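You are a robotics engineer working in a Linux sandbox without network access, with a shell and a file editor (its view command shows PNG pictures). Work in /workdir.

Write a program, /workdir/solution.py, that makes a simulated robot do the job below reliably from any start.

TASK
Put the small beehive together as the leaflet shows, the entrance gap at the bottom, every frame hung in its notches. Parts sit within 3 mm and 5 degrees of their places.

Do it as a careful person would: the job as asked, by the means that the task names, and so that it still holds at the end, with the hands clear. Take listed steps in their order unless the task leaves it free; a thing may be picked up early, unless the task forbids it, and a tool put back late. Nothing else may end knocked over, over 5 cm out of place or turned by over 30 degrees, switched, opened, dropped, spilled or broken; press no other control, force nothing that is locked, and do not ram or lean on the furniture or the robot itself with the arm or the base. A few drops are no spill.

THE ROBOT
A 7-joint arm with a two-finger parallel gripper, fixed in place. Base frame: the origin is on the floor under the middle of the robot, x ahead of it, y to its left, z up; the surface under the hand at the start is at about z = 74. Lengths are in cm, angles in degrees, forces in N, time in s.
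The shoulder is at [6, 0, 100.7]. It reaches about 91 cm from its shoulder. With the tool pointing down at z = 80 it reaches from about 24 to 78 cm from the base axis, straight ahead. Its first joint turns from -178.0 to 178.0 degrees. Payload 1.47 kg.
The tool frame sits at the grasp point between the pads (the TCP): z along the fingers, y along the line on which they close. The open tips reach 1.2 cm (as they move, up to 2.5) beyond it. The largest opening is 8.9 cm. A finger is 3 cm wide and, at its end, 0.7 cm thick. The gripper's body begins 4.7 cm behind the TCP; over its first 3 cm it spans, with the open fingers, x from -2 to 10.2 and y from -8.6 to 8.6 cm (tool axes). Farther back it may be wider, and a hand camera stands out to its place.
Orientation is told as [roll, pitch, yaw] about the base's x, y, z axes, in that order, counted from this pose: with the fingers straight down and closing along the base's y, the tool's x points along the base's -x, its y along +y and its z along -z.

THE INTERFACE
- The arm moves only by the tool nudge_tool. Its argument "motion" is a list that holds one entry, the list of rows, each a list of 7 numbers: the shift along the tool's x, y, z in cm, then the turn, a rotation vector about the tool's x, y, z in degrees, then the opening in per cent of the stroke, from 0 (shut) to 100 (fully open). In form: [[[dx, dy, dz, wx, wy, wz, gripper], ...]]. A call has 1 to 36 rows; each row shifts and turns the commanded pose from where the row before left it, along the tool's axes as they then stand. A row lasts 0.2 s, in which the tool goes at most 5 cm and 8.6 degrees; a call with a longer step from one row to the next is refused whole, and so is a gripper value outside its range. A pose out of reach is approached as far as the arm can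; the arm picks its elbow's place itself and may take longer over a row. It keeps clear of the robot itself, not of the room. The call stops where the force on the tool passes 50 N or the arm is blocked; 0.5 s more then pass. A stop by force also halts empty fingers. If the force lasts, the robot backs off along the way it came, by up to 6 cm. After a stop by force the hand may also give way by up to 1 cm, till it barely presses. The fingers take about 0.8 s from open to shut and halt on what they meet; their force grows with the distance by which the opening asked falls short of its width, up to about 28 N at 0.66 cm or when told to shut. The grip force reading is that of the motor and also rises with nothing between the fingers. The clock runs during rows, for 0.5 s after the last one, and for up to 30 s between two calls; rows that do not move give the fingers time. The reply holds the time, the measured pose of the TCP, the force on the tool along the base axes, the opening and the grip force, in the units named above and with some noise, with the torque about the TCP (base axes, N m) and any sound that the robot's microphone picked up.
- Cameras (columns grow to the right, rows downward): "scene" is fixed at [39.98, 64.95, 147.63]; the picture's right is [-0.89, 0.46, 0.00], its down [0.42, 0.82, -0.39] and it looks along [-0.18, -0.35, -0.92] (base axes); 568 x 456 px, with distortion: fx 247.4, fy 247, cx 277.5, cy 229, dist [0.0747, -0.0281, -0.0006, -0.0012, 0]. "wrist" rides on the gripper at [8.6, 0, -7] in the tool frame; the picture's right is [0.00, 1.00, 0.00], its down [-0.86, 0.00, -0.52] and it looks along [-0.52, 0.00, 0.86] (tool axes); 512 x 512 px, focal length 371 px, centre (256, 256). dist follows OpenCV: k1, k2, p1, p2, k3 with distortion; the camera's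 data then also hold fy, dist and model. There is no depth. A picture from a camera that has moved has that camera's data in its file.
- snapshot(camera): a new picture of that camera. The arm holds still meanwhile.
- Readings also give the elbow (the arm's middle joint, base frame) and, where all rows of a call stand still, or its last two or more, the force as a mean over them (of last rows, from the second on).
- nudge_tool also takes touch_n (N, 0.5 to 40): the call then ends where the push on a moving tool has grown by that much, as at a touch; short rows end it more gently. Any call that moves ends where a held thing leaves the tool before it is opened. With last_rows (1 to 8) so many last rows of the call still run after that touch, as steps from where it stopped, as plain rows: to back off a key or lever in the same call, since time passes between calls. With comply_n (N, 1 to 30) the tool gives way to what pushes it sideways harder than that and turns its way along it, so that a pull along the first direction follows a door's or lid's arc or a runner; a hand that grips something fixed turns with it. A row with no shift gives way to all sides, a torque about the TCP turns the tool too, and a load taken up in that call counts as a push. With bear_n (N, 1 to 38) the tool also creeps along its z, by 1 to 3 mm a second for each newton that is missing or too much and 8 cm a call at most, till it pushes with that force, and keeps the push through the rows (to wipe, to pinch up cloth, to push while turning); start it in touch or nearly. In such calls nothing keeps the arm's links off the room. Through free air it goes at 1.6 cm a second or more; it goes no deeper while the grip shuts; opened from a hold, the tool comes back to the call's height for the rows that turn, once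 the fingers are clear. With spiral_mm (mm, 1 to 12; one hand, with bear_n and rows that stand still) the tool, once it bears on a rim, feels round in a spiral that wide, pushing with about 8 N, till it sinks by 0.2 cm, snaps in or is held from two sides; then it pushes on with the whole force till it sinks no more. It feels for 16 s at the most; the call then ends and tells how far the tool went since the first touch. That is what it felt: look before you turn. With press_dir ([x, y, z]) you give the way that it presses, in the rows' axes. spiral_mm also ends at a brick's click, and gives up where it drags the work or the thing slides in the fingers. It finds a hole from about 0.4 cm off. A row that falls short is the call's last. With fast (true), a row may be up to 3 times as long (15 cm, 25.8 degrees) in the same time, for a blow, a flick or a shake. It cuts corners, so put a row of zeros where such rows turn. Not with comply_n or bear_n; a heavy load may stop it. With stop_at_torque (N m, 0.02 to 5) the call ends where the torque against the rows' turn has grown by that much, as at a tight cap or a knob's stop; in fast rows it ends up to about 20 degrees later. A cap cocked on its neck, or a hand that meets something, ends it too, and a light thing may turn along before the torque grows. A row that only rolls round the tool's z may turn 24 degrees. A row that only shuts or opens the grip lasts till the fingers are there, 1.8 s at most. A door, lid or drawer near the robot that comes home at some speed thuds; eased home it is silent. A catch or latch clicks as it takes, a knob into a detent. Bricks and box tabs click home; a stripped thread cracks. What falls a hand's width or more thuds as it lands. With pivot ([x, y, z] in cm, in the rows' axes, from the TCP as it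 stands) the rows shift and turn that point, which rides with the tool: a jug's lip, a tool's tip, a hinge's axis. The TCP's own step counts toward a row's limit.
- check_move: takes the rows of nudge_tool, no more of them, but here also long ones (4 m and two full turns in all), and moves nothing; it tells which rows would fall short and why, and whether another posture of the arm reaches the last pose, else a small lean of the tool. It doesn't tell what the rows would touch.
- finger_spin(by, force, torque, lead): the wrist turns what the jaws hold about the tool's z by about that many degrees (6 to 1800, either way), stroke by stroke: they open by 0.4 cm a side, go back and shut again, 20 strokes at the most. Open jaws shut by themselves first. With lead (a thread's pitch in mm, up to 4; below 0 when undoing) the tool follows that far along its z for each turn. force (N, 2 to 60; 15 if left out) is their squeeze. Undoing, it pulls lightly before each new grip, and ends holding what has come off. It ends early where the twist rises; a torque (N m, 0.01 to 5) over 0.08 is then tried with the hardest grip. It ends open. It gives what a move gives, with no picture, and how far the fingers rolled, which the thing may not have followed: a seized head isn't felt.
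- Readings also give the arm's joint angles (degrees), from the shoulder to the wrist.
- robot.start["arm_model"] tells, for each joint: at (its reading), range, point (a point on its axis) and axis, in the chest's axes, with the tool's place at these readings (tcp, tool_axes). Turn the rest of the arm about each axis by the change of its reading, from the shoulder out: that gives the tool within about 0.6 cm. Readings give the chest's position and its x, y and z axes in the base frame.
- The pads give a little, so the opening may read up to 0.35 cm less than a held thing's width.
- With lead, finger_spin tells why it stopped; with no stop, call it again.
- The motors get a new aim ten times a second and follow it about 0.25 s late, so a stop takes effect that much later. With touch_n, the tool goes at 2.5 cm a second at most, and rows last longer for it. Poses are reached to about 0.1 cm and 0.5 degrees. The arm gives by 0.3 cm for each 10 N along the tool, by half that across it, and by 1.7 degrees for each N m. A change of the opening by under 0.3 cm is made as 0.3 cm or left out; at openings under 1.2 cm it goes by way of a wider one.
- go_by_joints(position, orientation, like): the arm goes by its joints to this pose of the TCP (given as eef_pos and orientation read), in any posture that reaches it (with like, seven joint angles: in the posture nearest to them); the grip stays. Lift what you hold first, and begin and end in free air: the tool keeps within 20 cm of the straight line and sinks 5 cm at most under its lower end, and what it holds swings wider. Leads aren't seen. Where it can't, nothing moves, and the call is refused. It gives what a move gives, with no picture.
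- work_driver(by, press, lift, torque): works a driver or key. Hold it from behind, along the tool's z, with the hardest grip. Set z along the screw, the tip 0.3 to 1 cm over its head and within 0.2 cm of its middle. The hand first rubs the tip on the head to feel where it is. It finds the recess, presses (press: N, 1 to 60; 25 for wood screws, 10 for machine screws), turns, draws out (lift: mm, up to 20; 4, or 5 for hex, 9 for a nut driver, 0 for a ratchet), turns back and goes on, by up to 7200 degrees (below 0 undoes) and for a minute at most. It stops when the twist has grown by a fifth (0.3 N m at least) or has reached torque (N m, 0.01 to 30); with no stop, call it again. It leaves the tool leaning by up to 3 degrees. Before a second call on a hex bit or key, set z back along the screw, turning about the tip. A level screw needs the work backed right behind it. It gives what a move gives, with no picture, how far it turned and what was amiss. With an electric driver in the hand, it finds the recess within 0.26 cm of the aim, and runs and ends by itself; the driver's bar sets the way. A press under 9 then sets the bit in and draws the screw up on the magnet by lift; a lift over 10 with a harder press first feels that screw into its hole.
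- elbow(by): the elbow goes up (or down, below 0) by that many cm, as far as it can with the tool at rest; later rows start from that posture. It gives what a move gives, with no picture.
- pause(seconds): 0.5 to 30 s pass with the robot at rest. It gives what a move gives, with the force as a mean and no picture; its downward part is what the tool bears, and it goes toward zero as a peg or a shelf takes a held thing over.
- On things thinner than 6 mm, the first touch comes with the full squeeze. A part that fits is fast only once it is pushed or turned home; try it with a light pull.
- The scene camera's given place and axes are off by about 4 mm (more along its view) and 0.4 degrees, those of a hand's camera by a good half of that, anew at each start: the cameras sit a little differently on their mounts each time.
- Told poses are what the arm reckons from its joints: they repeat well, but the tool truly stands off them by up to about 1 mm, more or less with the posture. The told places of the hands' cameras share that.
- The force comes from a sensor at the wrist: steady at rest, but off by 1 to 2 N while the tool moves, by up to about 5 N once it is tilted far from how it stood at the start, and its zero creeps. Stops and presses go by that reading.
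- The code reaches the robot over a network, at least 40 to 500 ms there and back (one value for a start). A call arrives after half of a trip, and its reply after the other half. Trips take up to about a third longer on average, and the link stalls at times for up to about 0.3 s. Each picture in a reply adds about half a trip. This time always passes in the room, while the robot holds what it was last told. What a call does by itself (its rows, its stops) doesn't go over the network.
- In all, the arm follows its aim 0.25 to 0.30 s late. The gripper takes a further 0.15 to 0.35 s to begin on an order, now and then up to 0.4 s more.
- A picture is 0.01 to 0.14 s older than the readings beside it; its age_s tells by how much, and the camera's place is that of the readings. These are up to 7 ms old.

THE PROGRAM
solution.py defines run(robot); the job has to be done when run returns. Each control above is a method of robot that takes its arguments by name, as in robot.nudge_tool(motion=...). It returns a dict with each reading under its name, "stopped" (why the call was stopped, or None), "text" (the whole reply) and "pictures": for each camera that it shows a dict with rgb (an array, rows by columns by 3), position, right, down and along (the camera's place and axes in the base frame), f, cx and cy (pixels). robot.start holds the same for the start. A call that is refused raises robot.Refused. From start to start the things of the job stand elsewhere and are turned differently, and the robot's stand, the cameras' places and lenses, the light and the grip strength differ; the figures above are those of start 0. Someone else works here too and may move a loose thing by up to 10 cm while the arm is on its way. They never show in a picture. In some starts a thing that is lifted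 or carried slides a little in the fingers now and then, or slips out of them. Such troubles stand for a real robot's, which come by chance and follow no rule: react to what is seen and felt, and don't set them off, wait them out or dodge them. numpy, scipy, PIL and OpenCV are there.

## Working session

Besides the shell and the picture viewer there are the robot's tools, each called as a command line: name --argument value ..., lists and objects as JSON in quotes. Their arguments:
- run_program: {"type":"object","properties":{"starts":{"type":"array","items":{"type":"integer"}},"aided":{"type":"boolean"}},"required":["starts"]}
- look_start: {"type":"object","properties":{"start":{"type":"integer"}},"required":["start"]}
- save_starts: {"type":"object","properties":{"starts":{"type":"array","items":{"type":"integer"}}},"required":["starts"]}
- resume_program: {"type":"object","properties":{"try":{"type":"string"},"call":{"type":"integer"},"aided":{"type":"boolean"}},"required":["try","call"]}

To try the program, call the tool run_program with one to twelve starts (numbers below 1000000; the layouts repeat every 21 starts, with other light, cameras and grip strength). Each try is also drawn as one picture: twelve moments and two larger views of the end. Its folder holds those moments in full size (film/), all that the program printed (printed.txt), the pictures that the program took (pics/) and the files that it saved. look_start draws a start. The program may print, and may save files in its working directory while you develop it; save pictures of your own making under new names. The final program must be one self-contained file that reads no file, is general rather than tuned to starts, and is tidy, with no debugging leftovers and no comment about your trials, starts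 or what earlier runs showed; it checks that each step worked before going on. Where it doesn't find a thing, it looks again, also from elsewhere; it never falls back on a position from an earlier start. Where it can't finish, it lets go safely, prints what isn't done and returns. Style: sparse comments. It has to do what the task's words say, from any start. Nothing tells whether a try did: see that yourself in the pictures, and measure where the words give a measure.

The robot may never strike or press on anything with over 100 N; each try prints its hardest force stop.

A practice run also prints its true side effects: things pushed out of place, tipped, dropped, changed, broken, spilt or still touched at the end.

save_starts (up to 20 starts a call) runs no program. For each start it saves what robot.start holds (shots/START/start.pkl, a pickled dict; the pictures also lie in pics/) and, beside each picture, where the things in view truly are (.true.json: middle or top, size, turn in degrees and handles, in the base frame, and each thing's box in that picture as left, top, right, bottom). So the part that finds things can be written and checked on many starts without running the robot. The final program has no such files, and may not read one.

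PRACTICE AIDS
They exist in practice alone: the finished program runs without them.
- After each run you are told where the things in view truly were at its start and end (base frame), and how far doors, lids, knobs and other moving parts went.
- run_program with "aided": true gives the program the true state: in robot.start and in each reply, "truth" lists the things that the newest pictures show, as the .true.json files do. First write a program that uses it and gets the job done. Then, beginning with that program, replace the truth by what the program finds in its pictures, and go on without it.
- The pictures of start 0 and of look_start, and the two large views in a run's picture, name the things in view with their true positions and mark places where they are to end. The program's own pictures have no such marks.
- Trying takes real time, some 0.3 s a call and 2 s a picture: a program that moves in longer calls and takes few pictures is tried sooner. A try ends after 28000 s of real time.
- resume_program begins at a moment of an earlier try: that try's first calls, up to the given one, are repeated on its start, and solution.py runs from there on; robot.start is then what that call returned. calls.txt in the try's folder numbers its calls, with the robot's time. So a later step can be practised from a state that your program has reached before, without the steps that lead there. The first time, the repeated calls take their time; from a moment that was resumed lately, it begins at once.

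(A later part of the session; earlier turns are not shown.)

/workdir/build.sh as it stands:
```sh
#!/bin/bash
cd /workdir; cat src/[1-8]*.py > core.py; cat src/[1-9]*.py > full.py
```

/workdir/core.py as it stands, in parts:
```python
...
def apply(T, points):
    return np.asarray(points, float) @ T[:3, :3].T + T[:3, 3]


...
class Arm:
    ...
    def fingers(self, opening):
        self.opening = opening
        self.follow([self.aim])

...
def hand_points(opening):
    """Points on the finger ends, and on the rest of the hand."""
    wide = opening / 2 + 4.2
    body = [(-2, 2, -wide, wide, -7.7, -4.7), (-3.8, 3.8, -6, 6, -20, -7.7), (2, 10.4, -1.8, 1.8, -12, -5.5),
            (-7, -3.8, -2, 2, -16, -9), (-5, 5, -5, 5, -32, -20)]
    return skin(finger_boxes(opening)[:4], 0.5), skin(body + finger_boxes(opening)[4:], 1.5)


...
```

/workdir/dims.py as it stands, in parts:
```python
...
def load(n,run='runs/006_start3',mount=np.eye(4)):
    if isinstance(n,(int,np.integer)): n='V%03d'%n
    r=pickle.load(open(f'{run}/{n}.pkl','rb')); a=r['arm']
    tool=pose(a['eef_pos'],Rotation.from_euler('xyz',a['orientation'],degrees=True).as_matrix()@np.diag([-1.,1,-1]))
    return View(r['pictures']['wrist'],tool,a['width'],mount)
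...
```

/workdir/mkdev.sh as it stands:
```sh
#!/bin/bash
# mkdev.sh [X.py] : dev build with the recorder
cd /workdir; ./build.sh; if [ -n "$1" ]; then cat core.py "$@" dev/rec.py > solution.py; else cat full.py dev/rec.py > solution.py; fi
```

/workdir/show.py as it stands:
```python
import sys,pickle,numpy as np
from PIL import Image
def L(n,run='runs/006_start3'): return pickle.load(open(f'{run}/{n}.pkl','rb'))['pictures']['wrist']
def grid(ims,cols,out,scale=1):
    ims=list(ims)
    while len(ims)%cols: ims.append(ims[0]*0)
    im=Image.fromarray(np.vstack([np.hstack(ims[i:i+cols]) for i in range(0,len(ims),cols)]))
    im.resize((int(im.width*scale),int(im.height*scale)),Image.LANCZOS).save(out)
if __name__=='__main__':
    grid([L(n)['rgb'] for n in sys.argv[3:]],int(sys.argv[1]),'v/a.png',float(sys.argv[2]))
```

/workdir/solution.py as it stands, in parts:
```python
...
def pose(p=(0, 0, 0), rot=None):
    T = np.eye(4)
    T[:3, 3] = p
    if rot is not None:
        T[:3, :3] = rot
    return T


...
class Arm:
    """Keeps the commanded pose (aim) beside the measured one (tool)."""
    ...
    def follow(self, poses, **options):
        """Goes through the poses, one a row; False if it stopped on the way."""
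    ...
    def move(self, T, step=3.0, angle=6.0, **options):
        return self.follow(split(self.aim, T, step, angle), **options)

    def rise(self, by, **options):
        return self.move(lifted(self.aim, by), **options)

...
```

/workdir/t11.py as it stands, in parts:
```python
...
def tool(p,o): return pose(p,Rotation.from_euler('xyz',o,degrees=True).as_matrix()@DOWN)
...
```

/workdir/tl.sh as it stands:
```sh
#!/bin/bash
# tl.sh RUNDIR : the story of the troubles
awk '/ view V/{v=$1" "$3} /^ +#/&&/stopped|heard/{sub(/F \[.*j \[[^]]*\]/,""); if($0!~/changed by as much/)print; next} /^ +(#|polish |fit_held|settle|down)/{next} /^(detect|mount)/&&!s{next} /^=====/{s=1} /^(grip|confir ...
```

```bash
cd /workdir; for s in 36 46; do echo "## $s"; ./tl.sh 029_start$s 150 | awk '/===== crown/{p=1} p' | head -48; done
```

```text
## 36
[#518 V095] ===== crown board (0, 0, 21.6)
[#543 V100] touch [-0.02, 0.03, 0.03, -0.12, 0.06, 0.11] [0.0, -0.2, 0.0] [0.05, -0.01, 0.03]
[#549 V101] check crown board [-0.03, 0.03, 0.01, 0.0, 0.01, 0.12] ok
[#549 V101] ===== bung (0, 0, 21.6)
[#574 V106] touch [0.06, 0.01, -0.05, 0.25, -0.12, 0.11] [-0.2, -0.6, 0.5] [0.11, 0.01, 0.0]
[#574 V106] tap 0.08 
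[#583 V107] ===== roof (0, 0, 20.7)
[#588 V108] drag [-11.06, 0.03, 0.07]
[#613 V112] polished roof 0.0 0.22/0.11 [ 46.34 -60.08  77.05] [0.004 0.002 1.   ]
[#613 V112] detect roof 1.47 [ 62.84 -62.86  73.97] 87.6
[#613 V112] aside roof 0 []
[#613 V112] TROUBLE there was no room to take the roof
[#639 V116] polished roof 0.0 0.16/0.06 [ 57.51 -58.93  76.78] [0.046 0.003 0.999]
[#639 V116] detect roof 1.73 [ 62.72 -62.73  73.98] 87.6
[#639 V116] ===== roof (0, 0, 20.7)
[#639 V116] aside roof 0 []
[#639 V116] TROUBLE there was no room to take the roof
[#666 V120] polished roof 0.0 0.18/0.06 [ 57.4  -58.71  77.06] [0.065 0.016 0.998]
[#666 V120] detect roof 1.75 [ 62.65 -62.66  73.98] 87.7
[#666 V120] ===== roof (0, 0, 20.7)
[#666 V120] aside roof 0 []
[#666 V120] TROUBLE there was no room to take the roof
[#693 V124] polished roof 0.0 0.12/0.09 [ 56.97 -57.58  77.58] [-0.016  0.045  0.999]
[#693 V124] detect roof 1.78 [ 62.58 -62.56  73.98] 87.7
[#693 V124] ===== roof (0, 0, 20.7)
[#693 V124] aside roof 0 []
[#693 V124] TROUBLE there was no room to take the roof
[#720 V128] polished roof 0.0 0.10/0.07 [ 57.37 -58.1   76.19] [-0.082  0.069  0.994]
[#720 V128] detect roof 1.79 [ 62.27 -62.22  73.98] 88.8
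[#720 V128] ===== roof (0, 0, 20.7)
[#720 V128] aside roof 0 []
[#720 V128] TROUBLE there was no room to take the roof
[#746 V132] polished roof 0.0 0.09/0.04 [ 56.84 -57.23  77.2 ] [-0.059  0.042  0.997]
[#746 V132] detect roof 1.69 [ 62.2  -62.15  73.98] 88.8
[#746 V132] ===== roof (0, 0, 20.7)
[#746 V132] aside roof 0 []
[#746 V132] TROUBLE there was no room to take the roof
[#774 V136] polished roof 0.0 0.08/0.04 [ 56.78 -57.21  77.21] [-0.062  0.044  0.997]
[#774 V136] detect roof 1.68 [ 62.17 -62.12  73.98] 88.8
[#774 V136] ===== roof (0, 0, 20.7)
[#774 V136] aside roof 0 []
[#774 V136] TROUBLE there was no room to take the roof
[#802 V140] polished roof 0.0 0.09/0.04 [ 56.46 -57.48  76.97] [-0.006 -0.02   1.   ]
[#802 V140] detect roof 1.65 [ 62.1  -62.08  73.98] 88.9
[#802 V140] ===== roof (0, 0, 20.7)
[#802 V140] aside roof 0 []
[#802 V140] TROUBLE there was no room to take the roof
[#829 V144] polished roof 0.0 0.27/0.12 [ 54.85 -61.99  76.91] [-0.001  0.     1.   ]
## 46
[#507 V094] ===== crown board (0, 0, 21.6)
[#532 V099] touch [0.06, 0.03, -0.02, -0.14, 0.0, -0.16] [-0.8, 0.3, -0.2] [-0.09, -0.09, -0.01]
[#538 V100] check crown board [0.06, 0.04, -0.02, 0.01, 0.04, 0.04] ok
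[#538 V100] ===== bung (0, 0, 21.6)
[#563 V105] touch [-0.03, 0.04, 0.18, 0.17, 0.03, 0.11] [-1.2, 0.8, 0.4] [-0.11, -0.08, -0.03]
[#563 V105] tap 0.31 BAD
[#563 V105] TROUBLE the bung is not at its place
[#587 V109] polished bung 2.67 0.64/0.63 [50.75 37.79 96.72] [ 0.035 -0.095  0.995]
[#587 V109] polished bung 1.17 0.55/0.42 [50.09 35.54 95.11] [ 0. -0.  1.]
[#604 V113] ===== bung (0, 0, 21.6)
[#664 V126] polished bung 5.39 0.90/0.80 [74.53 47.95 78.31] [-0.127  0.839  0.529]
[#682 V130] polished bung 0.0 1.00/1.00 [74.55 48.13 78.08] [0.866 0.013 0.501]
[#682 V130] polished bung 5.94 0.98/0.88 [74.4  48.15 78.13] [-0.    -0.984 -0.18 ]
[#682 V130] aside bung 0 []
[#682 V130] TROUBLE there is no room to take the bung
[#700 V134] ===== bung (0, 0, 21.6)
[#700 V134] aside bung 0 []
[#700 V134] TROUBLE there is no room to take the bung
[#718 V138] ===== bung (0, 0, 21.6)
[#718 V138] aside bung 0 []
[#718 V138] TROUBLE there is no room to take the bung
[#736 V142] ===== bung (0, 0, 21.6)
[#736 V142] aside bung 0 []
[#736 V142] TROUBLE there is no room to take the bung
[#754 V146] ===== bung (0, 0, 21.6)
[#754 V146] aside bung 0 []
[#754 V146] TROUBLE there is no room to take the bung
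[#773 V150] ===== bung (0, 0, 21.6)
[#773 V150] aside bung 0 []
[#773 V150] TROUBLE there is no room to take the bung
[#791 V154] ===== bung (0, 0, 21.6)
[#791 V154] aside bung 0 []
[#791 V154] TROUBLE there is no room to take the bung
[#809 V158] ===== bung (0, 0, 21.6)
[#809 V158] aside bung 0 []
[#809 V158] TROUBLE there is no room to take the bung
[#809 V158] cpu 129
```

```bash
cd /workdir && for s in 37 38 40 41 42 43 44 45 47 48; do echo "## $s"; ./tl.sh 029_start$s 130 | awk '/=====/{st=$0; next} /TROUBLE|DROPPED|inspect|left the|heard|aside|BAD/{if(st)print st; st=""; print}' | head -24; done
```

```text
## 37
## 38
[#521 V098] ===== bung (0, 0, 21.6)
[#521 V098] aside bung 10 [[0.0, 0.0, 1.0]]
## 40
[#106 V022] ===== brood box (0, 0, 2.8)
[#106 V022] aside shallow frame 3 [[0.0, 0.0, 1.0]]
[#307 V057] ===== excluder (0, 0, 14.0)
[#371 V072] TROUBLE the excluder does not go down
[#612 V115] ===== crown board (0, 0, 21.6)
   #625 nudge 4 978.2 [69.17, -10.53, 80.03] [-0.2, -0.1, 147.0]  ['stopped in row 4: the held thing left the tool; the commanded 
[#624 V117] TROUBLE the crown board did not come up
[#624 V117] DROPPED crown board [ 69.2 -10.5  80. ]
## 41
[#554 V104] ===== roof (0, 0, 20.7)
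[#584 V109] aside roof 10 [[0.0, 0.0, 1.0]]
## 42
[#491 V092] ===== crown board (0, 0, 21.6)
[#496 V093] TROUBLE the fingers did not get down beside the crown board
## 43
[#555 V104] ===== roof (0, 0, 20.7)
[#555 V104] aside roof 10 [[0.0, 0.0, 1.0]]
## 44
[#399 V076] ===== shallow frame (0, 0, 15.7)
[#415 V078] TROUBLE the shallow frame is not in the fingers as planned
[#471 V088] ===== shallow frame (6, 0, 15.7)
[#486 V090] TROUBLE the shallow frame is not in the fingers as planned
## 45
## 47
[#108 V022] ===== brood box (0, 0, 2.8)
[#113 V023] TROUBLE the fingers missed the brood box
[#555 V103] ===== bung (0, 0, 21.6)
[#580 V108] tap 0.34 BAD
[#580 V108] TROUBLE the bung is not at its place
[#624 V116] ===== bung (0, 0, 21.6)
[#652 V123] tap 0.51 BAD
[#652 V123] TROUBLE the bung is not at its place
[#694 V131] inspect accepts bung [-0.1, 0.06, 0.21, 0.0, -0.0, 14.34]
## 48
[#104 V022] ===== brood box (0, 0, 2.8)
[#104 V022] aside shallow frame 8 [[0.0, 0.0, 1.0]]
[#587 V110] ===== roof (0, 0, 20.7)
[#614 V115] aside roof 10 [[0.0, 0.0, 1.0]]
```

```bash
cd /workdir && cat sl.sh; ./sl.sh 029_start46 548 666 | grep -v "^ *polish \|fit_held" | cut -c1-190 | awk '!/^#[0-9]+ nudge/ || (NR<45)' | head -90
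```

```text
#!/bin/bash
# sl.sh RUNDIR from to : log between call numbers, compact
awk -v a=$2 -v b=$3 '/^ +#[0-9]+ /{n=substr($1,2)+0} n>=a&&n<=b' /workdir/runs/$1/log.txt | grep -v -E "fit_held|pause" | sed -E 's/ j \[[^]]*\]//; s/the force on the tool changed by as much as was asked; the commanded pose now lies/TOUCH/; s/ +#/#/; s/nudge //' | cut -c1-${4:-175}
#549 view V102
confirm bung 105 0.63/0.63 [0.0, 0.07, 0.01, 0.14, -0.02, -0.48]
#550 4 892.5 [24.98, 73.5, 80.42] [0.1, 14.9, -90.0] F [-0.7, 0.7, 0.3] [-0.1, -0.07, -0.03] w 3.28 27.7 
#551 17 896.6 [50.49, 37.52, 104.46] [-0.2, 14.7, -132.2] F [-0.6, 0.8, 0.0] [-0.11, -0.07, -0.03] w 3.28 27.4 
#552 go_by  897.8 [50.53, 37.54, 104.54] [-0.1, 14.7, -132.2] F [-0.5, 1.1, 0.3] [-0.17, -0.05, -0.04] w 3.28 27.4 
#553 1 898.7 [50.53, 37.54, 104.52] [-0.1, 14.7, -132.2] F [-0.4, 0.9, 0.5] [-0.15, -0.04, -0.03] w 3.28 28.0 ['mean force: [-0.51, 0.89, 0.32]']
#555 view V103
grip bung 95 0.74/0.74 [0.01, -0.02, 0.01, 0.05, -0.0, 0.01] 
measure crown board sup 0.99 weak 0.98 n 335 col 0.94 [-0.01, -0.03, -0.06, 0.03, 0.02, -0.03] [50.76, 37.66, 95.54]
#556 2 901.1 [50.54, 37.52, 102.01] [-0.1, 14.7, -132.2] F [-0.5, 1.0, 0.2] [-0.16, -0.06, -0.03] w 3.28 28.0 
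#557 4 902.6 [50.54, 37.51, 100.14] [-0.1, 14.7, -132.2] F [-0.5, 1.1, 0.4] [-0.18, -0.05, -0.04] w 3.28 27.8 
#559 view V104
grip bung 101 0.74/0.69 [-0.02, -0.01, 0.0, -0.03, -0.0, -0.01] 
measure crown board sup 0.99 weak 0.98 n 501 col 0.91 [0.01, 0.0, -0.04, 0.01, -0.0, -0.0] [50.76, 37.66, 95.56]
#560 2 905.1 [50.55, 37.49, 99.96] [-0.1, 14.7, -132.2] F [-0.7, 1.2, 0.3] [-0.17, -0.08, -0.04] w 3.28 28.2 
   settle [0.6] [0.03, 0.03, -0.02] [-0.2, 0.1, 0.1]
#561 16 908.5 [50.58, 37.57, 99.22] [-0.1, 15.1, -132.1] F [-1.0, 0.4, 1.0] [-0.12, -0.11, -0.03] w 3.28 27.7 ["stopped in row 14: TOUCH on the row's line, as far along as the
#563 view V105
grip bung 104 0.74/0.71 [-0.01, 0.0, -0.0, -0.1, -0.0, -0.03] 
touch [-0.03, 0.04, 0.18, 0.17, 0.03, 0.11] [-1.2, 0.8, 0.4] [-0.11, -0.08, -0.03]
#564 1 911.3 [50.59, 37.57, 99.23] [-0.1, 15.0, -132.2] F [-0.8, 0.8, 0.2] [-0.11, -0.09, -0.03] w 3.96 0.0 ['mean force: [-0.85, 0.83, 0.37]']
#565 4 912.7 [50.54, 37.53, 101.12] [-0.1, 15.0, -132.2] F [-0.6, 1.3, 0.0] [-0.18, -0.06, -0.05] w 3.96 0.0 
#566 3 914.0 [50.72, 37.69, 101.96] [0.0, 0.1, -132.2] F [-0.6, 0.6, -0.4] [-0.07, -0.07, 0.0] w 3.96 0.1 
#567 1 915.5 [50.72, 37.63, 101.93] [-0.1, 0.0, -132.2] F [-0.5, 0.8, -0.3] [-0.1, -0.06, 0.0] w 0.0 22.8 ['mean force: [-0.49, 0.67, -0.33]']
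#568 19 919.4 [50.75, 37.67, 100.21] [-0.1, 0.0, -132.2] F [-0.9, 0.3, 0.4] [-0.08, -0.09, 0.01] w 0.0 22.7 ["stopped in row 16: TOUCH on the row's line, as far along as the t
#569 3 920.6 [50.75, 37.66, 102.19] [0.0, 0.1, -132.2] F [-0.5, 0.6, -0.4] [-0.09, -0.06, -0.01] w 0.0 22.7 
tap 0.31 BAD
TROUBLE the bung is not at its place
#571 5 923.4 [50.74, 37.66, 106.16] [-0.1, 0.0, -132.2] F [-0.5, 0.6, -0.3] [-0.09, -0.06, 0.0] w 0.0 22.3 
#572 22 928.5 [39.54, 33.93, 120.77] [10.8, -10.8, -5.8] F [-0.5, 0.9, -0.3] [-0.11, -0.07, -0.03] w 8.88 0.2 
#573 1 929.4 [39.54, 33.94, 120.79] [10.8, -10.7, -5.9] F [-0.4, 1.0, -0.2] [-0.12, -0.05, -0.04] w 8.88 0.0 ['mean force: [-0.46, 0.9, -0.06]']
#575 view V106
#576 14 934.2 [46.07, 39.42, 123.06] [10.7, 10.7, -94.1] F [-0.6, 1.0, 0.3] [-0.16, -0.07, -0.05] w 8.88 0.1 
#577 1 935.1 [46.05, 39.41, 123.06] [10.7, 10.7, -94.0] F [-0.8, 0.8, 0.2] [-0.13, -0.1, -0.05] w 8.88 0.0 ['mean force: [-0.69, 0.87, 0.29]']
#579 view V107
#580 14 939.9 [51.69, 32.7, 123.09] [-10.7, 10.5, 174.1] F [-0.8, 0.9, 0.4] [-0.13, -0.08, -0.03] w 8.88 0.0 
#581 1 940.8 [51.71, 32.75, 123.05] [-10.7, 10.4, 174.1] F [-0.7, 1.0, 0.5] [-0.16, -0.07, -0.04] w 8.88 0.1 ['mean force: [-0.66, 1.09, 0.42]']
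#583 view V108
#584 14 945.6 [45.17, 27.26, 123.05] [-10.8, -10.7, 86.2] F [-0.3, 1.1, 0.2] [-0.16, -0.02, -0.04] w 8.88 0.0 
#585 1 946.5 [45.17, 27.24, 120.85] [-10.9, -10.7, 86.3] F [-0.4, 1.3, 0.7] [-0.2, -0.03, -0.03] w 8.88 0.1 
#587 view V109
polished bung 2.67 0.64/0.63 [50.75 37.79 96.72] [ 0.035 -0.095  0.995]
polished bung 1.17 0.55/0.42 [50.09 35.54 95.11] [ 0. -0.  1.]
#588 2 964.6 [46.12, 29.69, 120.74] [-10.8, -10.6, 86.3] F [-0.8, 1.1, 0.4] [-0.17, -0.09, -0.05] w 8.88 0.1 
#589 1 965.5 [46.14, 29.66, 117.26] [-10.9, -10.8, 86.3] F [-0.5, 0.8, 0.5] [-0.14, -0.05, -0.04] w 8.88 0.0 
#591 view V110
#592 14 970.2 [50.7, 33.6, 118.67] [-10.8, 10.7, 174.2] F [-0.6, 1.3, 0.3] [-0.21, -0.06, -0.04] w 8.88 0.0 
#593 1 971.1 [50.69, 33.58, 118.69] [-10.8, 10.7, 174.0] F [-0.7, 1.4, 0.1] [-0.22, -0.09, -0.05] w 8.88 0.1 ['mean force: [-0.68, 1.36, 0.2]']
#595 view V111
#596 14 975.9 [46.69, 38.24, 118.7] [10.9, 10.5, -93.7] F [-0.6, 0.7, 0.3] [-0.11, -0.06, -0.04] w 8.88 0.0 
#597 1 976.8 [46.71, 38.29, 118.71] [10.8, 10.5, -93.8] F [-0.9, 1.1, 0.2] [-0.15, -0.1, -0.05] w 8.88 0.1 ['mean force: [-0.66, 0.96, 0.21]']
#599 view V112
#600 14 981.6 [42.14, 34.41, 118.72] [10.8, -10.6, -6.1] F [-0.5, 0.7, 0.8] [-0.12, -0.05, -0.02] w 8.88 0.0 
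#601 go_by  982.6 [42.09, 34.46, 118.76] [10.8, -10.6, -6.1] F [-0.9, 1.1, 0.1] [-0.17, -0.1, -0.05] w 8.88 0.0 
#602 1 983.5 [42.11, 34.46, 117.23] [10.8, -10.6, -6.1] F [-0.4, 1.0, 0.6] [-0.16, -0.02, -0.04] w 8.88 0.0 
#604 view V113
measure honey box sup 0.89 weak 0.81 n 587 col 0.83 [0.05, 0.03, 0.01, 0.02, 0.04, -0.06] [50.77, 37.67, 87.11]
measure crown board sup 0.81 weak 0.78 n 1598 col 0.82 [-0.02, -0.05, -0.0, 0.05, -0.04, 0.09] [50.75, 37.7, 95.6]
===== bung (0, 0, 21.6)
#605 1 986.6 [42.09, 34.42, 117.14] [10.8, -10.6, -6.1] F [-0.7, 1.0, 0.4] [-0.15, -0.07, -0.04] w 8.88 0.0 ['mean force: [-0.65, 0.94, 0.46]']
#606 14 990.2 [-7.98, 45.96, 119.91] [0.1, 29.9, -73.0] F [-1.0, 0.4, 0.3] [-0.05, -0.12, -0.08] w 8.88 0.2 
#607 go_by  991.8 [-8.03, 45.91, 120.05] [0.2, 29.9, -72.9] F [-0.8, 1.1, 0.4] [-0.17, -0.09, -0.06] w 8.88 0.1 
#608 1 992.7 [-8.02, 45.9, 120.04] [0.2, 29.9, -72.9] F [-0.9, 1.1, 0.3] [-0.16, -0.1, -0.07] w 8.88 0.0 ['mean force: [-0.88, 1.03, 0.42]']
#610 view V114
#611 6 996.6 [2.69, 60.87, 120.02] [-0.1, 39.8, -86.8] F [-1.4, 1.6, 0.7] [-0.25, -0.15, -0.15] w 8.88 0.1 
#612 1 998.3 [2.86, 60.93, 120.04] [-0.1, 39.8, -86.8] F [-1.3, 1.7, 0.8] [-0.26, -0.14, -0.14] w 8.88 0.0 ['mean force: [-1.3, 1.62, 0.83]']
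#614 view V115
#615 6 1001.7 [15.14, 47.11, 119.99] [0.0, 30.3, -100.9] F [-1.0, 1.2, 0.6] [-0.21, -0.1, -0.11] w 8.88 0.0 
#616 1 1002.5 [15.14, 47.11, 119.98] [0.0, 30.2, -100.8] F [-0.8, 1.3, 0.6] [-0.22, -0.08, -0.1] w 8.88 0.1 ['mean force: [-0.88, 1.29, 0.6]']
#618 view V116
#619 6 1006.5 [31.69, 55.3, 120.05] [0.0, 39.8, -115.0] F [-0.8, 1.8, 0.8] [-0.27, -0.04, -0.15] w 8.88 0.1 
#620 go_by  1008.6 [31.77, 55.27, 120.06] [0.0, 39.8, -115.0] F [-0.8, 1.6, 0.6] [-0.24, -0.05, -0.15] w 8.88 0.1 
#621 1 1009.5 [31.76, 55.27, 120.05] [0.0, 39.8, -115.0] F [-0.8, 1.8, 0.9] [-0.27, -0.04, -0.15] w 8.88 0.0 ['mean force: [-0.87, 1.67, 0.8]']
#623 view V117
#624 6 1012.8 [36.22, 37.23, 120.04] [-0.1, 30.0, -129.0] F [-0.7, 1.2, 0.8] [-0.2, -0.04, -0.1] w 8.88 0.0 
#625 go_by  1014.2 [36.18, 37.33, 119.95] [-0.1, 29.9, -128.9] F [-0.7, 1.3, 1.1] [-0.23, -0.02, -0.1] w 8.88 0.1 
#626 1 1015.0 [36.2, 37.3, 120.0] [-0.1, 30.0, -128.9] F [-0.6, 1.3, 1.0] [-0.22, -0.02, -0.1] w 8.88 0.0 ['mean force: [-0.62, 1.31, 1.13]']
#628 view V118
#629 6 1018.4 [54.75, 36.68, 119.98] [0.0, 39.9, -143.2] F [-0.7, 1.6, 0.7] [-0.2, -0.02, -0.14] w 8.88 0.0 
#630 1 1019.3 [54.75, 36.69, 119.97] [0.0, 39.9, -143.1] F [-0.6, 1.5, 0.4] [-0.18, -0.02, -0.14] w 8.88 0.1 ['mean force: [-0.69, 1.51, 0.58]']
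#632 view V119
#633 6 1022.6 [50.19, 18.67, 120.01] [-0.1, 30.0, -157.1] F [-0.3, 1.4, 0.5] [-0.2, 0.01, -0.1] w 8.88 0.0 
#634 1 1023.5 [50.21, 18.75, 119.98] [-0.1, 29.9, -157.1] F [-0.3, 1.5, 0.4] [-0.19, 0.01, -0.1] w 8.88 0.1 ['mean force: [-0.39, 1.45, 0.34]']
#636 view V120
#637 6 1026.8 [66.23, 9.47, 120.03] [-0.1, 39.9, -171.0] F [-0.5, 1.8, 0.1] [-0.2, -0.02, -0.15] w 8.88 0.0 
#638 go_by  1028.1 [66.25, 9.55, 120.02] [0.0, 40.0, -171.0] F [-0.4, 2.0, 0.3] [-0.23, 0.0, -0.17] w 8.88 0.1 
#639 1 1029.0 [66.25, 9.55, 120.02] [0.0, 40.0, -171.0] F [-0.4, 2.0, 0.2] [-0.23, -0.01, -0.17] w 8.88 0.0 ['mean force: [-0.37, 2.03, 0.11]']
#641 view V121
#642 6 1032.1 [53.8, -4.18, 119.96] [-0.1, 30.0, 174.8] F [-0.7, 1.5, 0.2] [-0.2, -0.06, -0.08] w 8.88 0.1 
#643 go_by  1033.5 [53.82, -4.18, 119.95] [-0.1, 29.9, 174.9] F [-0.6, 1.7, -0.6] [-0.21, -0.08, -0.1] w 8.88 0.1 
```

```bash
cd /workdir && for d in runs/02[0-9]_*; do [ -f $d/log.txt ] && awk -v d=$(basename $d) '/^=====/{on=($2=="bung")} on&&/^confirm/{printf "%s conf %s |", d, $4} on&&/^grip/{g=$4} on&&/^touch/{gsub(/[\[\],]/,""); printf " g%s touch %s %s %s (%s %s)", g, $2,$3,$4,$5,$6} on&&/^tap/{printf " TAP %s\n",$2}' $d/log.txt; done | cut -c1-200; grep -h -A0 "cork bung" runs/*/printed.txt 2>/dev/null | head -3
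```

```text
020_start2 conf 1.00/1.00 | g0.94/0.94 touch 0.03 0.04 0.19 (-0.18 -0.14)020_start5 conf 0.99/0.98 | g0.98/0.95 touch 0.03 0.03 -0.07 (-0.25 -0.2)020_start6 conf 0.93/0.85 | g0.88/0.85 touch -0.03 0.0
023_start34 conf 0.93/0.89 | g0.97/0.95 touch 0.02 -0.0 -0.06 (-0.05 0.03) TAP 0.11
023_start39 conf 0.94/0.89 | g0.87/0.83 touch 0.07 0.05 -0.04 (-0.15 -0.04) TAP 0.1
025_start22 conf 0.81/0.72 | g0.78/0.76 touch 0.06 0.02 -0.04 (0.29 -0.08) TAP 0.1
025_start24 conf 0.99/0.97 | g0.97/0.96 touch 0.01 0.02 -0.04 (-0.01 -0.05) TAP 0.09
025_start25 conf 0.71/0.69 | g0.79/0.77 touch 0.03 -0.01 0.19 (-0.03 0.12) TAP 0.31
025_start25 conf 0.67/0.67 | g0.96/0.94 touch -0.01 -0.13 0.04 (-2.76 0.03) g0.93/0.91 touch -0.39 -0.24 -0.26 (-2.96 -0.06)025_start25 conf 0.59/0.53 | g0.73/0.72 touch 0.05 -0.07 -0.04 (-0.02 -0.37)
025_start26 conf 0.94/0.93 | g0.97/0.96 touch 0.07 0.01 0.03 (-0.13 -0.33) TAP 0.02
025_start27 conf 0.97/0.97 | g0.84/0.78 touch -0.02 0.0 -0.04 (0.15 0.05) TAP 0.12
025_start29 conf 0.96/0.95 | g0.87/0.85 touch 0.1 0.02 -0.1 (0.22 -0.3) TAP 0.07
025_start30 conf 0.97/0.96 | g0.99/0.99 touch 0.01 -0.05 -0.1 (-0.04 0.01) TAP 0.07
025_start33 conf 0.99/0.97 |025_start33 conf 0.97/0.96 | g0.97/0.97 touch -0.01 0.0 -0.07 (-0.19 0.08) TAP 0.07
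025_start35 conf 0.97/0.97 | g0.92/0.92 touch 0.02 0.02 -0.06 (-0.18 -0.16) TAP 0.11
029_start36 conf 0.98/0.97 | g0.93/0.87 touch 0.06 0.01 -0.05 (0.25 -0.12) TAP 0.08
029_start37 conf 0.97/0.95 | g0.96/0.91 touch 0.08 -0.01 -0.06 (-0.02 -0.06) TAP 0.07
029_start38 conf 1.00/0.99 |029_start38 conf 0.80/0.80 | g0.79/0.76 touch -0.03 0.0 0.13 (-0.03 -0.2) TAP 0.09
029_start40 conf 0.99/0.97 | g0.75/0.71 touch -0.05 0.02 -0.12 (0.08 0.15) TAP 0.11
029_start41 conf 0.94/0.94 | g0.86/0.84 touch -0.01 0.0 -0.05 (0.11 -0.12) TAP 0.01
029_start42 conf 0.96/0.95 | g0.96/0.94 touch 0.03 0.03 -0.05 (-0.26 -0.01) TAP 0.1
029_start43 conf 0.90/0.85 | g0.75/0.71 touch -0.02 0.02 -0.04 (0.15 0.07) TAP 0.07
029_start44 conf 1.00/0.99 | g0.97/0.97 touch 0.06 -0.03 -0.06 (-0.12 -0.23) TAP 0.05
029_start45 conf 0.96/0.96 | g0.74/0.72 touch 0.04 0.0 -0.07 (-0.07 0.0) TAP 0.06
029_start46 conf 0.63/0.63 | g0.74/0.71 touch -0.03 0.04 0.18 (0.17 0.03) TAP 0.31
029_start47 conf 0.97/0.95 | g0.99/0.97 touch -0.07 0.02 0.19 (-0.01 0.19) TAP 0.34
029_start47 conf 0.46/0.44 | g0.89/0.87 touch 0.02 0.03 0.2 (0.12 0.24) g0.88/0.87 touch -0.05 0.07 0.2 (0.19 0.25) g0.87/0.85 touch 0.01 0.01 0.18 (0.16 0.25) TAP 0.51
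029_start48 conf 0.95/0.87 | g0.95/0.91 touch 0.0 0.03 -0.06 (-0.03 -0.09) TAP 0.08
```

```bash
cd /workdir && cat ov.py g.py | head -60; python - <<'E'
import pickle,cv2,numpy as np
ims=[]
for n,c in [(102,None),(104,None),(105,None),(106,1),(107,1),(110,1),(111,1),(112,1)]:
    d=pickle.load(open(f'runs/029_start46/V{n:03d}.pkl','rb')); p=d['pictures']['wrist']; im=p['rgb']
    if c:
        v=np.array([50.75,37.7,96.7])-np.array(p['position']); x=256+p['f']*(v@p['right'])/(v@p['along']); y=256+p['f']*(v@p['down'])/(v@p['along']); r=40
    else: x,y,r=256,310,110
    x,y=int(x),int(y); ims.append(cv2.resize(im[max(y-r,0):y+r,max(x-r,0):x+r],(380,380),interpolation=cv2.INTER_CUBIC))
cv2.imwrite('v/a.png',np.vstack([np.hstack(ims[:4]),np.hstack(ims[4:])])[...,::-1])
E
```

```text
from dims import *
import glob
# ov.py RUN cols scale n n ... : magenta = after, cyan = before
def fits(run): return pickle.load(open(run+'/fits.pkl','rb'))
def dots(im,v,s,T,others,col,sc):
    pts,_=clean_edges(v,s,T,others)
    for u in outline(v,s,T,pts)[1]: cv2.circle(im,tuple(np.round(((u+.5)*sc-.5)*8).astype(int)),8,col,-1,cv2.LINE_AA,3)
if __name__=='__main__':
    run=sorted(glob.glob('runs/'+sys.argv[1]+'*'))[0]; F=fits(run); ims=[]
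    for n in map(int,sys.argv[4:]):
        fs=[f for f in F if f['n']==n]; v=load(n,run,fs[0]['mount'] if fs else np.eye(4))
        im=cv2.resize(v.rgb.astype(np.uint8),None,fx=2,fy=2,interpolation=cv2.INTER_CUBIC)
        for f in fs:
            o=[(SHAPES[k],T) for k,T in f['others']]
            dots(im,v,SHAPES[f['kind']],f['before'],o,(0,255,255),2); dots(im,v,SHAPES[f['kind']],f['after'],o,(255,0,255),2)
        cv2.putText(im,str(n),(5,35),0,1.2,(255,0,255),2); ims.append(im)
    grid(ims,int(sys.argv[2]),'v/a.png',float(sys.argv[3]))
import sys,pickle,glob,numpy as np,cv2
from show import grid
# g.py run cols scale v0 v1 ...
run=sys.argv[1]; run=glob.glob('runs/'+run+'*')[0] if not run.startswith('runs') else run
ims=[]
for n in sys.argv[4:]:
    for k in (range(int(n.split('-')[0]),int(n.split('-')[1])+1) if '-' in n else [int(n)]):
        p=pickle.load(open(f'{run}/V{k:03d}.pkl','rb'))['pictures']; im=list(p.values())[0]['rgb'].copy()
        im=cv2.resize(im,(512,512)) if im.shape[:2]!=(512,512) else im
        cv2.putText(im,str(k),(5,25),0,.9,(255,0,255),2); ims.append(im)
grid(ims,int(sys.argv[2]),'v/a.png',float(sys.argv[3]))
```

View /workdir/v/a.png

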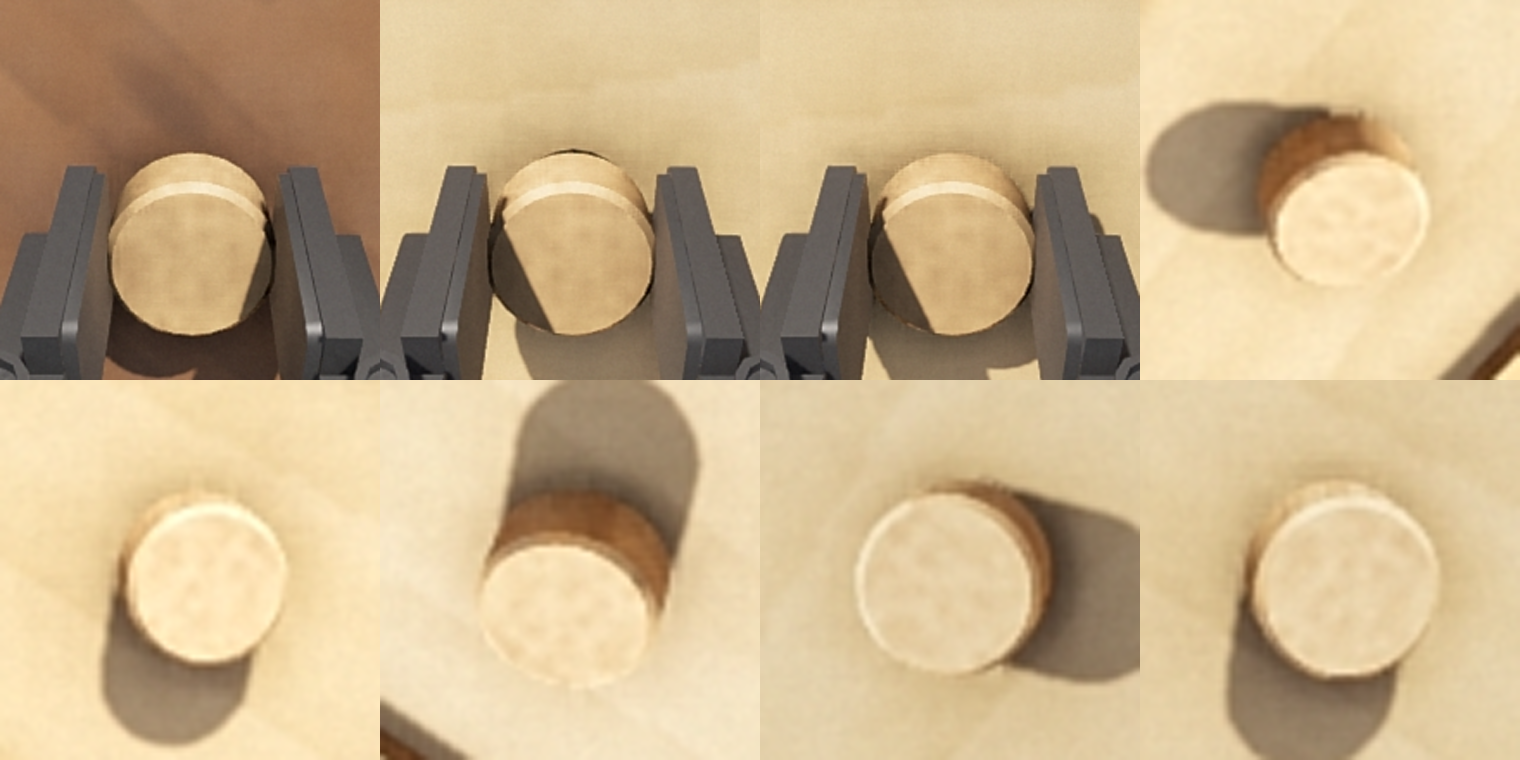

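```bash
cd /workdir && ./sl.sh 029_start47 568 582 190; ./sl.sh 029_start47 628 653 150 | grep -v "^ *polish"; ls dev; cat dev/res*.py 2>/dev/null | head -30
```

```text
#568 16 967.7 [58.17, -16.29, 104.13] [-0.2, -0.2, 151.5] F [0.8, 0.8, -1.0] [-0.12, 0.1, 0.0] w 3.26 27.8 
#569 go_by  969.0 [58.1, -16.32, 104.25] [-0.1, -0.2, 151.6] F [0.5, 0.7, -0.8] [-0.12, 0.06, 0.0] w 3.26 27.7 
#570 1 969.9 [58.11, -16.32, 104.21] [-0.1, -0.2, 151.6] F [0.6, 0.6, -0.8] [-0.11, 0.07, 0.0] w 3.26 28.3 ['mean force: [0.47, 0.57, -0.85]']
#572 view V106
grip bung 102 0.85/0.81 [-0.02, 0.02, -0.0, -0.05, -0.01, 0.0] 
measure crown board sup 0.98 weak 0.95 n 334 col 0.98 [0.03, 0.05, 0.01, 0.05, 0.03, 0.03] [58.12, -16.26, 95.61]
#573 2 972.5 [58.11, -16.34, 101.73] [-0.1, -0.2, 151.6] F [0.6, 0.7, -0.7] [-0.12, 0.08, 0.01] w 3.26 28.2 
#574 4 974.0 [58.11, -16.19, 99.79] [-0.1, -0.2, 151.6] F [0.7, 0.9, -0.6] [-0.16, 0.09, -0.01] w 3.26 28.1 
#576 view V107
grip bung 99 0.98/0.98 [-0.01, 0.02, 0.0, -0.02, -0.01, 0.0] 
measure crown board sup 0.94 weak 0.91 n 533 col 0.98 [-0.0, -0.01, 0.03, 0.08, 0.04, 0.06] [58.13, -16.26, 95.63]
#577 2 976.6 [58.15, -16.22, 99.62] [-0.1, -0.2, 151.6] F [0.5, 0.5, -0.8] [-0.1, 0.04, 0.01] w 3.26 27.9 
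   settle [0.5] [0.01, -0.03, -0.01] [-0.0, 0.2, 0.2]
#578 16 980.0 [58.16, -16.24, 98.89] [-0.1, -0.2, 151.6] F [0.7, 0.7, 0.1] [-0.11, 0.1, 0.0] w 3.26 28.3 ["stopped in row 14: TOUCH on the row's line, as far along as the tool got"]
#580 view V108
grip bung 103 0.99/0.97 [-0.04, -0.04, -0.01, 0.06, -0.02, 0.0] 
touch [-0.07, 0.02, 0.19, -0.01, 0.19, 0.19] [0.7, 0.7, -0.4] [-0.12, 0.07, 0.01]
#581 1 982.7 [58.16, -16.24, 98.89] [-0.1, -0.2, 151.6] F [0.8, 0.7, -0.5] [-0.13, 0.1, 0.0] w 4.03 0.0 ['mean force: [0.72, 0.66, -0.48]']
#582 4 984.2 [58.15, -16.22, 100.78] [-0.1, -0.2, 151.6] F [0.6, 0.5, -0.7] [-0.11, 0.07, -0.01] w 4.03 0.0 
#629 view V117
measure bung sup 0.70 weak 0.67 n 121 col 1.00 [0.03, -0.06, -0.03, -0.05, -0.0, -0.4] [58.05, -16.33, 95.77]
#630 3 1067.2 [58.36, -16.11, 101.81] [0.0, -6.6, -139.6] F [0.7, 0.3, -0.4] [-0.08, 0.09, 0.0] w 4.74 0.1 
#631 2 1068.3 [58.38, -16.08, 100.76] [0.0, -6.6, -139.6] F [0.5, 0.6, -0.5] [-0.12, 0.06, 0.01] w 4.74 0.1 
   settle [0.6] [-0.04, -0.01, 0.04] [-0.0, -0.2, -0.1]
#632 10 1071.0 [58.34, -16.11, 98.85] [-0.1, -6.6, -139.6] F [0.6, 0.5, -0.5] [-0.12, 0.09, 0.01] w 4.74 0.0 
   down -0.05 None
#633 1 1072.9 [58.34, -16.1, 98.88] [0.0, -6.6, -139.6] F [0.5, 0.6, -0.4] [-0.11, 0.09, 0.01] w 3.26 27.5 ['mean force: [0.58, 0.58, -0.48]']
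#635 view V118
confirm bung 105 0.46/0.44 [-0.19, -0.03, 0.03, 0.05, 0.0, 0.5]
#636 2 1075.5 [58.31, -16.13, 100.05] [0.0, -6.6, -139.5] F [0.4, 0.4, -0.5] [-0.1, 0.05, -0.01] w 3.26 28.1 
#638 view V119
grip bung 107 0.86/0.87 [0.02, 0.03, 0.04, 0.07, 4.41, -0.01] SLID
measure crown board sup 0.92 weak 0.83 n 215 col 0.98 [0.07, -0.01, 0.05, 0.08, -0.0, 0.06] [58.14, -16.23, 95.65]
#639 4 1078.6 [58.41, -16.08, 99.7] [0.0, -4.2, -147.8] F [0.6, 0.6, -0.7] [-0.12, 0.08, -0.01] w 3.26 28.0 
   settle [0.4] [-0.0, 0.01, 0.0] [-0.1, -0.0, -0.2]
#640 15 1081.7 [58.39, -16.08, 99.0] [0.2, -4.0, -147.8] F [0.1, 0.5, 0.0] [-0.09, 0.03, 0.0] w 3.26 27.5 ["stopped in row 12: TOUCH on the row's line
#642 view V120
grip bung 105 0.89/0.87 [-0.03, 0.01, -0.01, -0.05, 0.0, 0.0] 
touch [0.02, 0.03, 0.2, 0.12, 0.24, -0.15] [0.2, 0.4, -0.4] [-0.08, 0.03, 0.01]
#643 10 1085.2 [58.44, -16.09, 99.0] [0.2, -4.0, -147.8] F [0.2, 0.5, -0.1] [-0.08, 0.07, -0.01] w 3.26 27.5 ["stopped in row 7: TOUCH on the row's li
#645 view V121
grip bung 105 0.88/0.87 [0.03, -0.0, 0.01, -0.07, 0.01, 0.0] 
touch [-0.05, 0.07, 0.2, 0.19, 0.25, -0.15] [0.3, 0.5, -0.3] [-0.1, 0.07, -0.01]
#646 3 1087.9 [58.4, -16.09, 99.86] [0.2, -4.0, -147.8] F [0.5, 0.4, -0.7] [-0.08, 0.05, -0.01] w 3.26 27.5 
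#648 view V122
grip bung 102 0.87/0.87 [-0.02, 0.0, -0.0, -0.04, 0.0, 0.0] 
measure crown board sup 0.89 weak 0.83 n 190 col 0.97 [-0.02, -0.03, 0.06, 0.08, -0.03, -0.03] [58.17, -16.24, 95.65]
#649 2 1090.5 [58.39, -16.1, 99.75] [0.2, -4.0, -147.8] F [0.5, 0.6, -0.6] [-0.11, 0.08, 0.01] w 3.26 27.4 
   settle [0.8] [0.05, 0.03, -0.05] [0.1, -0.2, -0.1]
#650 16 1093.7 [58.4, -16.07, 98.98] [0.2, -4.0, -147.8] F [0.3, 0.6, 0.2] [-0.11, 0.07, 0.0] w 3.26 27.8 ["stopped in row 12: TOUCH on the row's line
#652 view V123
grip bung 106 0.87/0.85 [0.02, 0.03, 0.0, -0.05, 0.01, 0.0] 
touch [0.01, 0.01, 0.18, 0.16, 0.25, -0.12] [0.6, 0.6, -0.1] [-0.12, 0.1, 0.0]
#653 1 1096.4 [58.41, -16.07, 98.98] [0.2, -4.0, -147.8] F [0.7, 0.6, -0.4] [-0.13, 0.08, 0.0] w 4.03 0.1 ['mean force: [0.7, 0.55, -0.32]']
a.py
b.py
c.py
d.py
rec.py
slip.py
survey.py
```

```bash
cd /workdir && cat > dev/e.py <<'E'

def run(robot):
    arm = Arm(robot); arm.opening = 0
    T0 = arm.aim
    def truth():
        r = robot.snapshot(camera='wrist')
        return [(t['name'], t.get('middle')) for t in r['truth'] if 'bung' in t['name'] or 'crown' in t['name']]
    print(truth())
    for d in [(0,0),(.1,0),(-.1,0),(0,.1),(0,-.1),(.2,0),(-.2,0),(0,.2),(0,-.2),(.35,0),(-.35,0)]:
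        arm.follow([pose((*d,0))@T0]*3); p=arm.tool[:3,3].copy()
        arm.rise(-1.4, step=0.06, touch_n=3)
        print(d, (p-T0[:3,3]).round(2), 'z', (arm.tool[:3,3]-T0[:3,3]).round(2))
        arm.move(pose((*d,0))@T0, step=0.4)
    print(truth())
    arm.follow([T0]*3)
    for n in (9, 15, 22):
        arm.rise(-1.4, step=0.1, touch_n=n)
        print(n, 'z', (arm.tool[:3,3]-T0[:3,3]).round(2), truth())
E
./mkdev.sh dev/e.py; sed -n '/^def LOG/p' solution.py
```

```text
def LOG(*a): print(*a, file=_log, flush=True)
```

resume_program --try "029_start47" --call 577 --aided true

```text
start 47: the program ran to its end; ended at 1057 s after 42 calls; force stops 0; side effects: hive bung is still touched; picture: runs/030_start47/film.png
truly, at the start (base frame, cm): hive floor middle [56.6, -16.4, 76.0], turned -88.0 degrees; entrance block middle [39.7, -21.9, 75.4], turned 101.0 degrees; brood box middle [64.8, 7.5, 79.6], turned -87.0 degrees; deep frame middle [37.0, 12.9, 79.2], turned -69.0 degrees; deep frame middle [38.2, 9.7, 79.2], turned -69.0 degrees; deep frame middle [39.4, 6.5, 79.2], turned -69.0 degrees; deep frame middle [40.7, 3.4, 79.2], turned -69.0 degrees; deep frame middle [41.9, 0.2, 79.2], turned -69.0 degrees; queen excluder middle [37.7, 30.2, 74.5], turned 80.0 degrees; honey box middle [62.3, -41.8, 78.2], turned 82.0 degrees; shallow frame middle [40.0, -33.2, 77.4], turned -92.0 degrees; shallow frame middle [39.9, -36.6, 77.4], turned -92.0 degrees; shallow frame middle [39.8, -40.0, 77.4], turned -92.0 degrees; shallow frame middle [39.7, -43.4, 77.4], turned -92.0 degrees; shallow frame middle [39.6, -46.8, 77.4], turned -92.0 degrees; crown board middle [40.3, -64.1, 74.5], turned 80.0 degrees
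truly, at the end (base frame, cm): hive floor middle [56.8, -16.4, 76.0], turned -88.0 degrees; brood box middle [58.2, -16.3, 82.4], turned 92.0 degrees; honey box middle [58.2, -16.2, 91.3], turned 92.0 degrees; crown board middle [58.2, -16.3, 96.1], turned 92.0 degrees; cork bung middle [58.3, -16.3, 96.8], turned -84.0 degrees; hive roof middle [60.5, -65.1, 77.0], turned -90.0 degrees; leaflet middle [84.4, -25.5, 87.3], turned -90.0 degrees; frame holder middle [39.4, 6.5, 75.1], turned -69.0 degrees; frame holder middle [39.8, -40.0, 75.1], turned -92.0 degrees
[('crown board', None)]
(0, 0) [0.01 0.   0.01] z [ 0.02 -0.02 -0.65]
(0.1, 0) [ 0.13  0.01 -0.04] z [ 0.07 -0.01 -0.64]
(-0.1, 0) [-0.09 -0.03  0.01] z [-0.09 -0.05 -0.67]
(0, 0.1) [ 0.07  0.07 -0.01] z [ 0.07  0.06 -0.68]
(0, -0.1) [ 0.   -0.1   0.01] z [ 0.02 -0.09 -0.69]
(0.2, 0) [ 0.22 -0.05  0.  ] z [ 0.2  -0.03 -0.53]
(-0.2, 0) [-0.13 -0.08 -0.03] z [-0.18 -0.01 -0.66]
(0, 0.2) [0.07 0.15 0.  ] z [ 0.04  0.11 -0.65]
(0, -0.2) [ 0.04 -0.2   0.  ] z [ 0.01 -0.21 -0.56]
(0.35, 0) [ 0.42 -0.08 -0.01] z [ 0.4  -0.03 -0.54]
(-0.35, 0) [-0.32 -0.06 -0.03] z [-0.33 -0.04 -0.55]
[('crown board', None)]
9 z [ 0.06 -0.04 -0.69] [('crown board', None)]
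15 z [ 0.01 -0.03 -0.71] [('crown board', None)]
22 z [ 0.08 -0.05 -0.79] [('crown board', None)]
```

```bash
cd /workdir && cat > dev/e.py <<'E'

def run(robot):
    arm = Arm(robot); arm.opening = 0
    T0 = arm.aim
    def truth():
        r = robot.snapshot(camera='wrist')
        return [{k: v for k, v in t.items() if k != 'box'} for t in r['truth'] if 'bung' in t['name']]
    arm.follow([pose((-0.05,0,0))@T0]*3)
    arm.rise(-1.4, step=0.12, touch_n=9)
    print('z', (arm.tool[:3,3]-T0[:3,3]).round(2))
    arm.fingers(4); arm.rise(2.6); print(truth()); arm.fingers(0)
    for n in (6, 12, 18, 24, 30, 36):
        arm.rise(-2.6, step=0.15, touch_n=n)
        print(n, 'tips', round(apply(arm.tool, hand_points(0)[0])[:, 2].min() - 97.6, 2), arm.force, arm.stopped and arm.stopped[:20])
        arm.rise(1)
    arm.rise(4); print(truth())
E
./mkdev.sh dev/e.py
```

```text
(no output)
```

resume_program --try "029_start47" --call 577 --aided true

```text
start 47: the program ran to its end; ended at 1016 s after 20 calls; force stops 0; side effects: none; picture: runs/031_start47/film.png
truly, at the start (base frame, cm): hive floor middle [56.6, -16.4, 76.0], turned -88.0 degrees; entrance block middle [39.7, -21.9, 75.4], turned 101.0 degrees; brood box middle [64.8, 7.5, 79.6], turned -87.0 degrees; deep frame middle [37.0, 12.9, 79.2], turned -69.0 degrees; deep frame middle [38.2, 9.7, 79.2], turned -69.0 degrees; deep frame middle [39.4, 6.5, 79.2], turned -69.0 degrees; deep frame middle [40.7, 3.4, 79.2], turned -69.0 degrees; deep frame middle [41.9, 0.2, 79.2], turned -69.0 degrees; queen excluder middle [37.7, 30.2, 74.5], turned 80.0 degrees; honey box middle [62.3, -41.8, 78.2], turned 82.0 degrees; shallow frame middle [40.0, -33.2, 77.4], turned -92.0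 degrees; shallow frame middle [39.9, -36.6, 77.4], turned -92.0 degrees; shallow frame middle [39.8, -40.0, 77.4], turned -92.0 degrees; shallow frame middle [39.7, -43.4, 77.4], turned -92.0 degrees; shallow frame middle [39.6, -46.8, 77.4], turned -92.0 degrees; crown board middle [40.3, -64.1, 74.5], turned 80.0 degrees
truly, at the end (base frame, cm): hive floor middle [56.8, -16.4, 76.0], turned -88.0 degrees; brood box middle [58.3, -16.3, 82.4], turned 92.0 degrees; honey box middle [58.3, -16.3, 91.3], turned 92.0 degrees; crown board middle [58.3, -16.3, 96.1], turned 92.0 degrees; cork bung middle [58.4, -16.4, 96.6], turned -83.0 degrees; hive roof middle [60.5, -65.1, 77.0], turned -90.0 degrees; leaflet middle [84.4, -25.5, 87.3], turned -90.0 degrees; frame holder middle [39.4, 6.5, 75.1], turned -69.0 degrees; frame holder middle [39.8, -40.0, 75.1], turned -92.0 degrees
z [ 0.05 -0.01 -0.72]
[{'name': 'cork bung', 'centre': [58.2, -16.3, 96.8], 'size': [3.3, 3.3, 2.0], 'yaw': -83.0, 'tilt': 0, 'foot_top_z': [95.9, 97.8]}]
6 tips 0.2 [ 0.5  0.7 -0.1] stopped in row 14: t
12 tips 0.17 [0.5 0.5 0. ] stopped in row 14: t
18 tips -0.04 [0.1 0.6 0.5] stopped in row 18: t
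24 tips -0.07 [-6.9  3.  20.7] None
30 tips -0.03 [0.2 0.8 1.9] stopped in row 17: t
36 tips -0.09 [-7.6  3.3 22. ] None
[{'name': 'cork bung', 'centre': [58.4, -16.4, 96.6], 'size': [3.3, 3.3, 2.0], 'yaw': -83.0, 'tilt': 0, 'foot_top_z': [95.6, 97.5]}]
```

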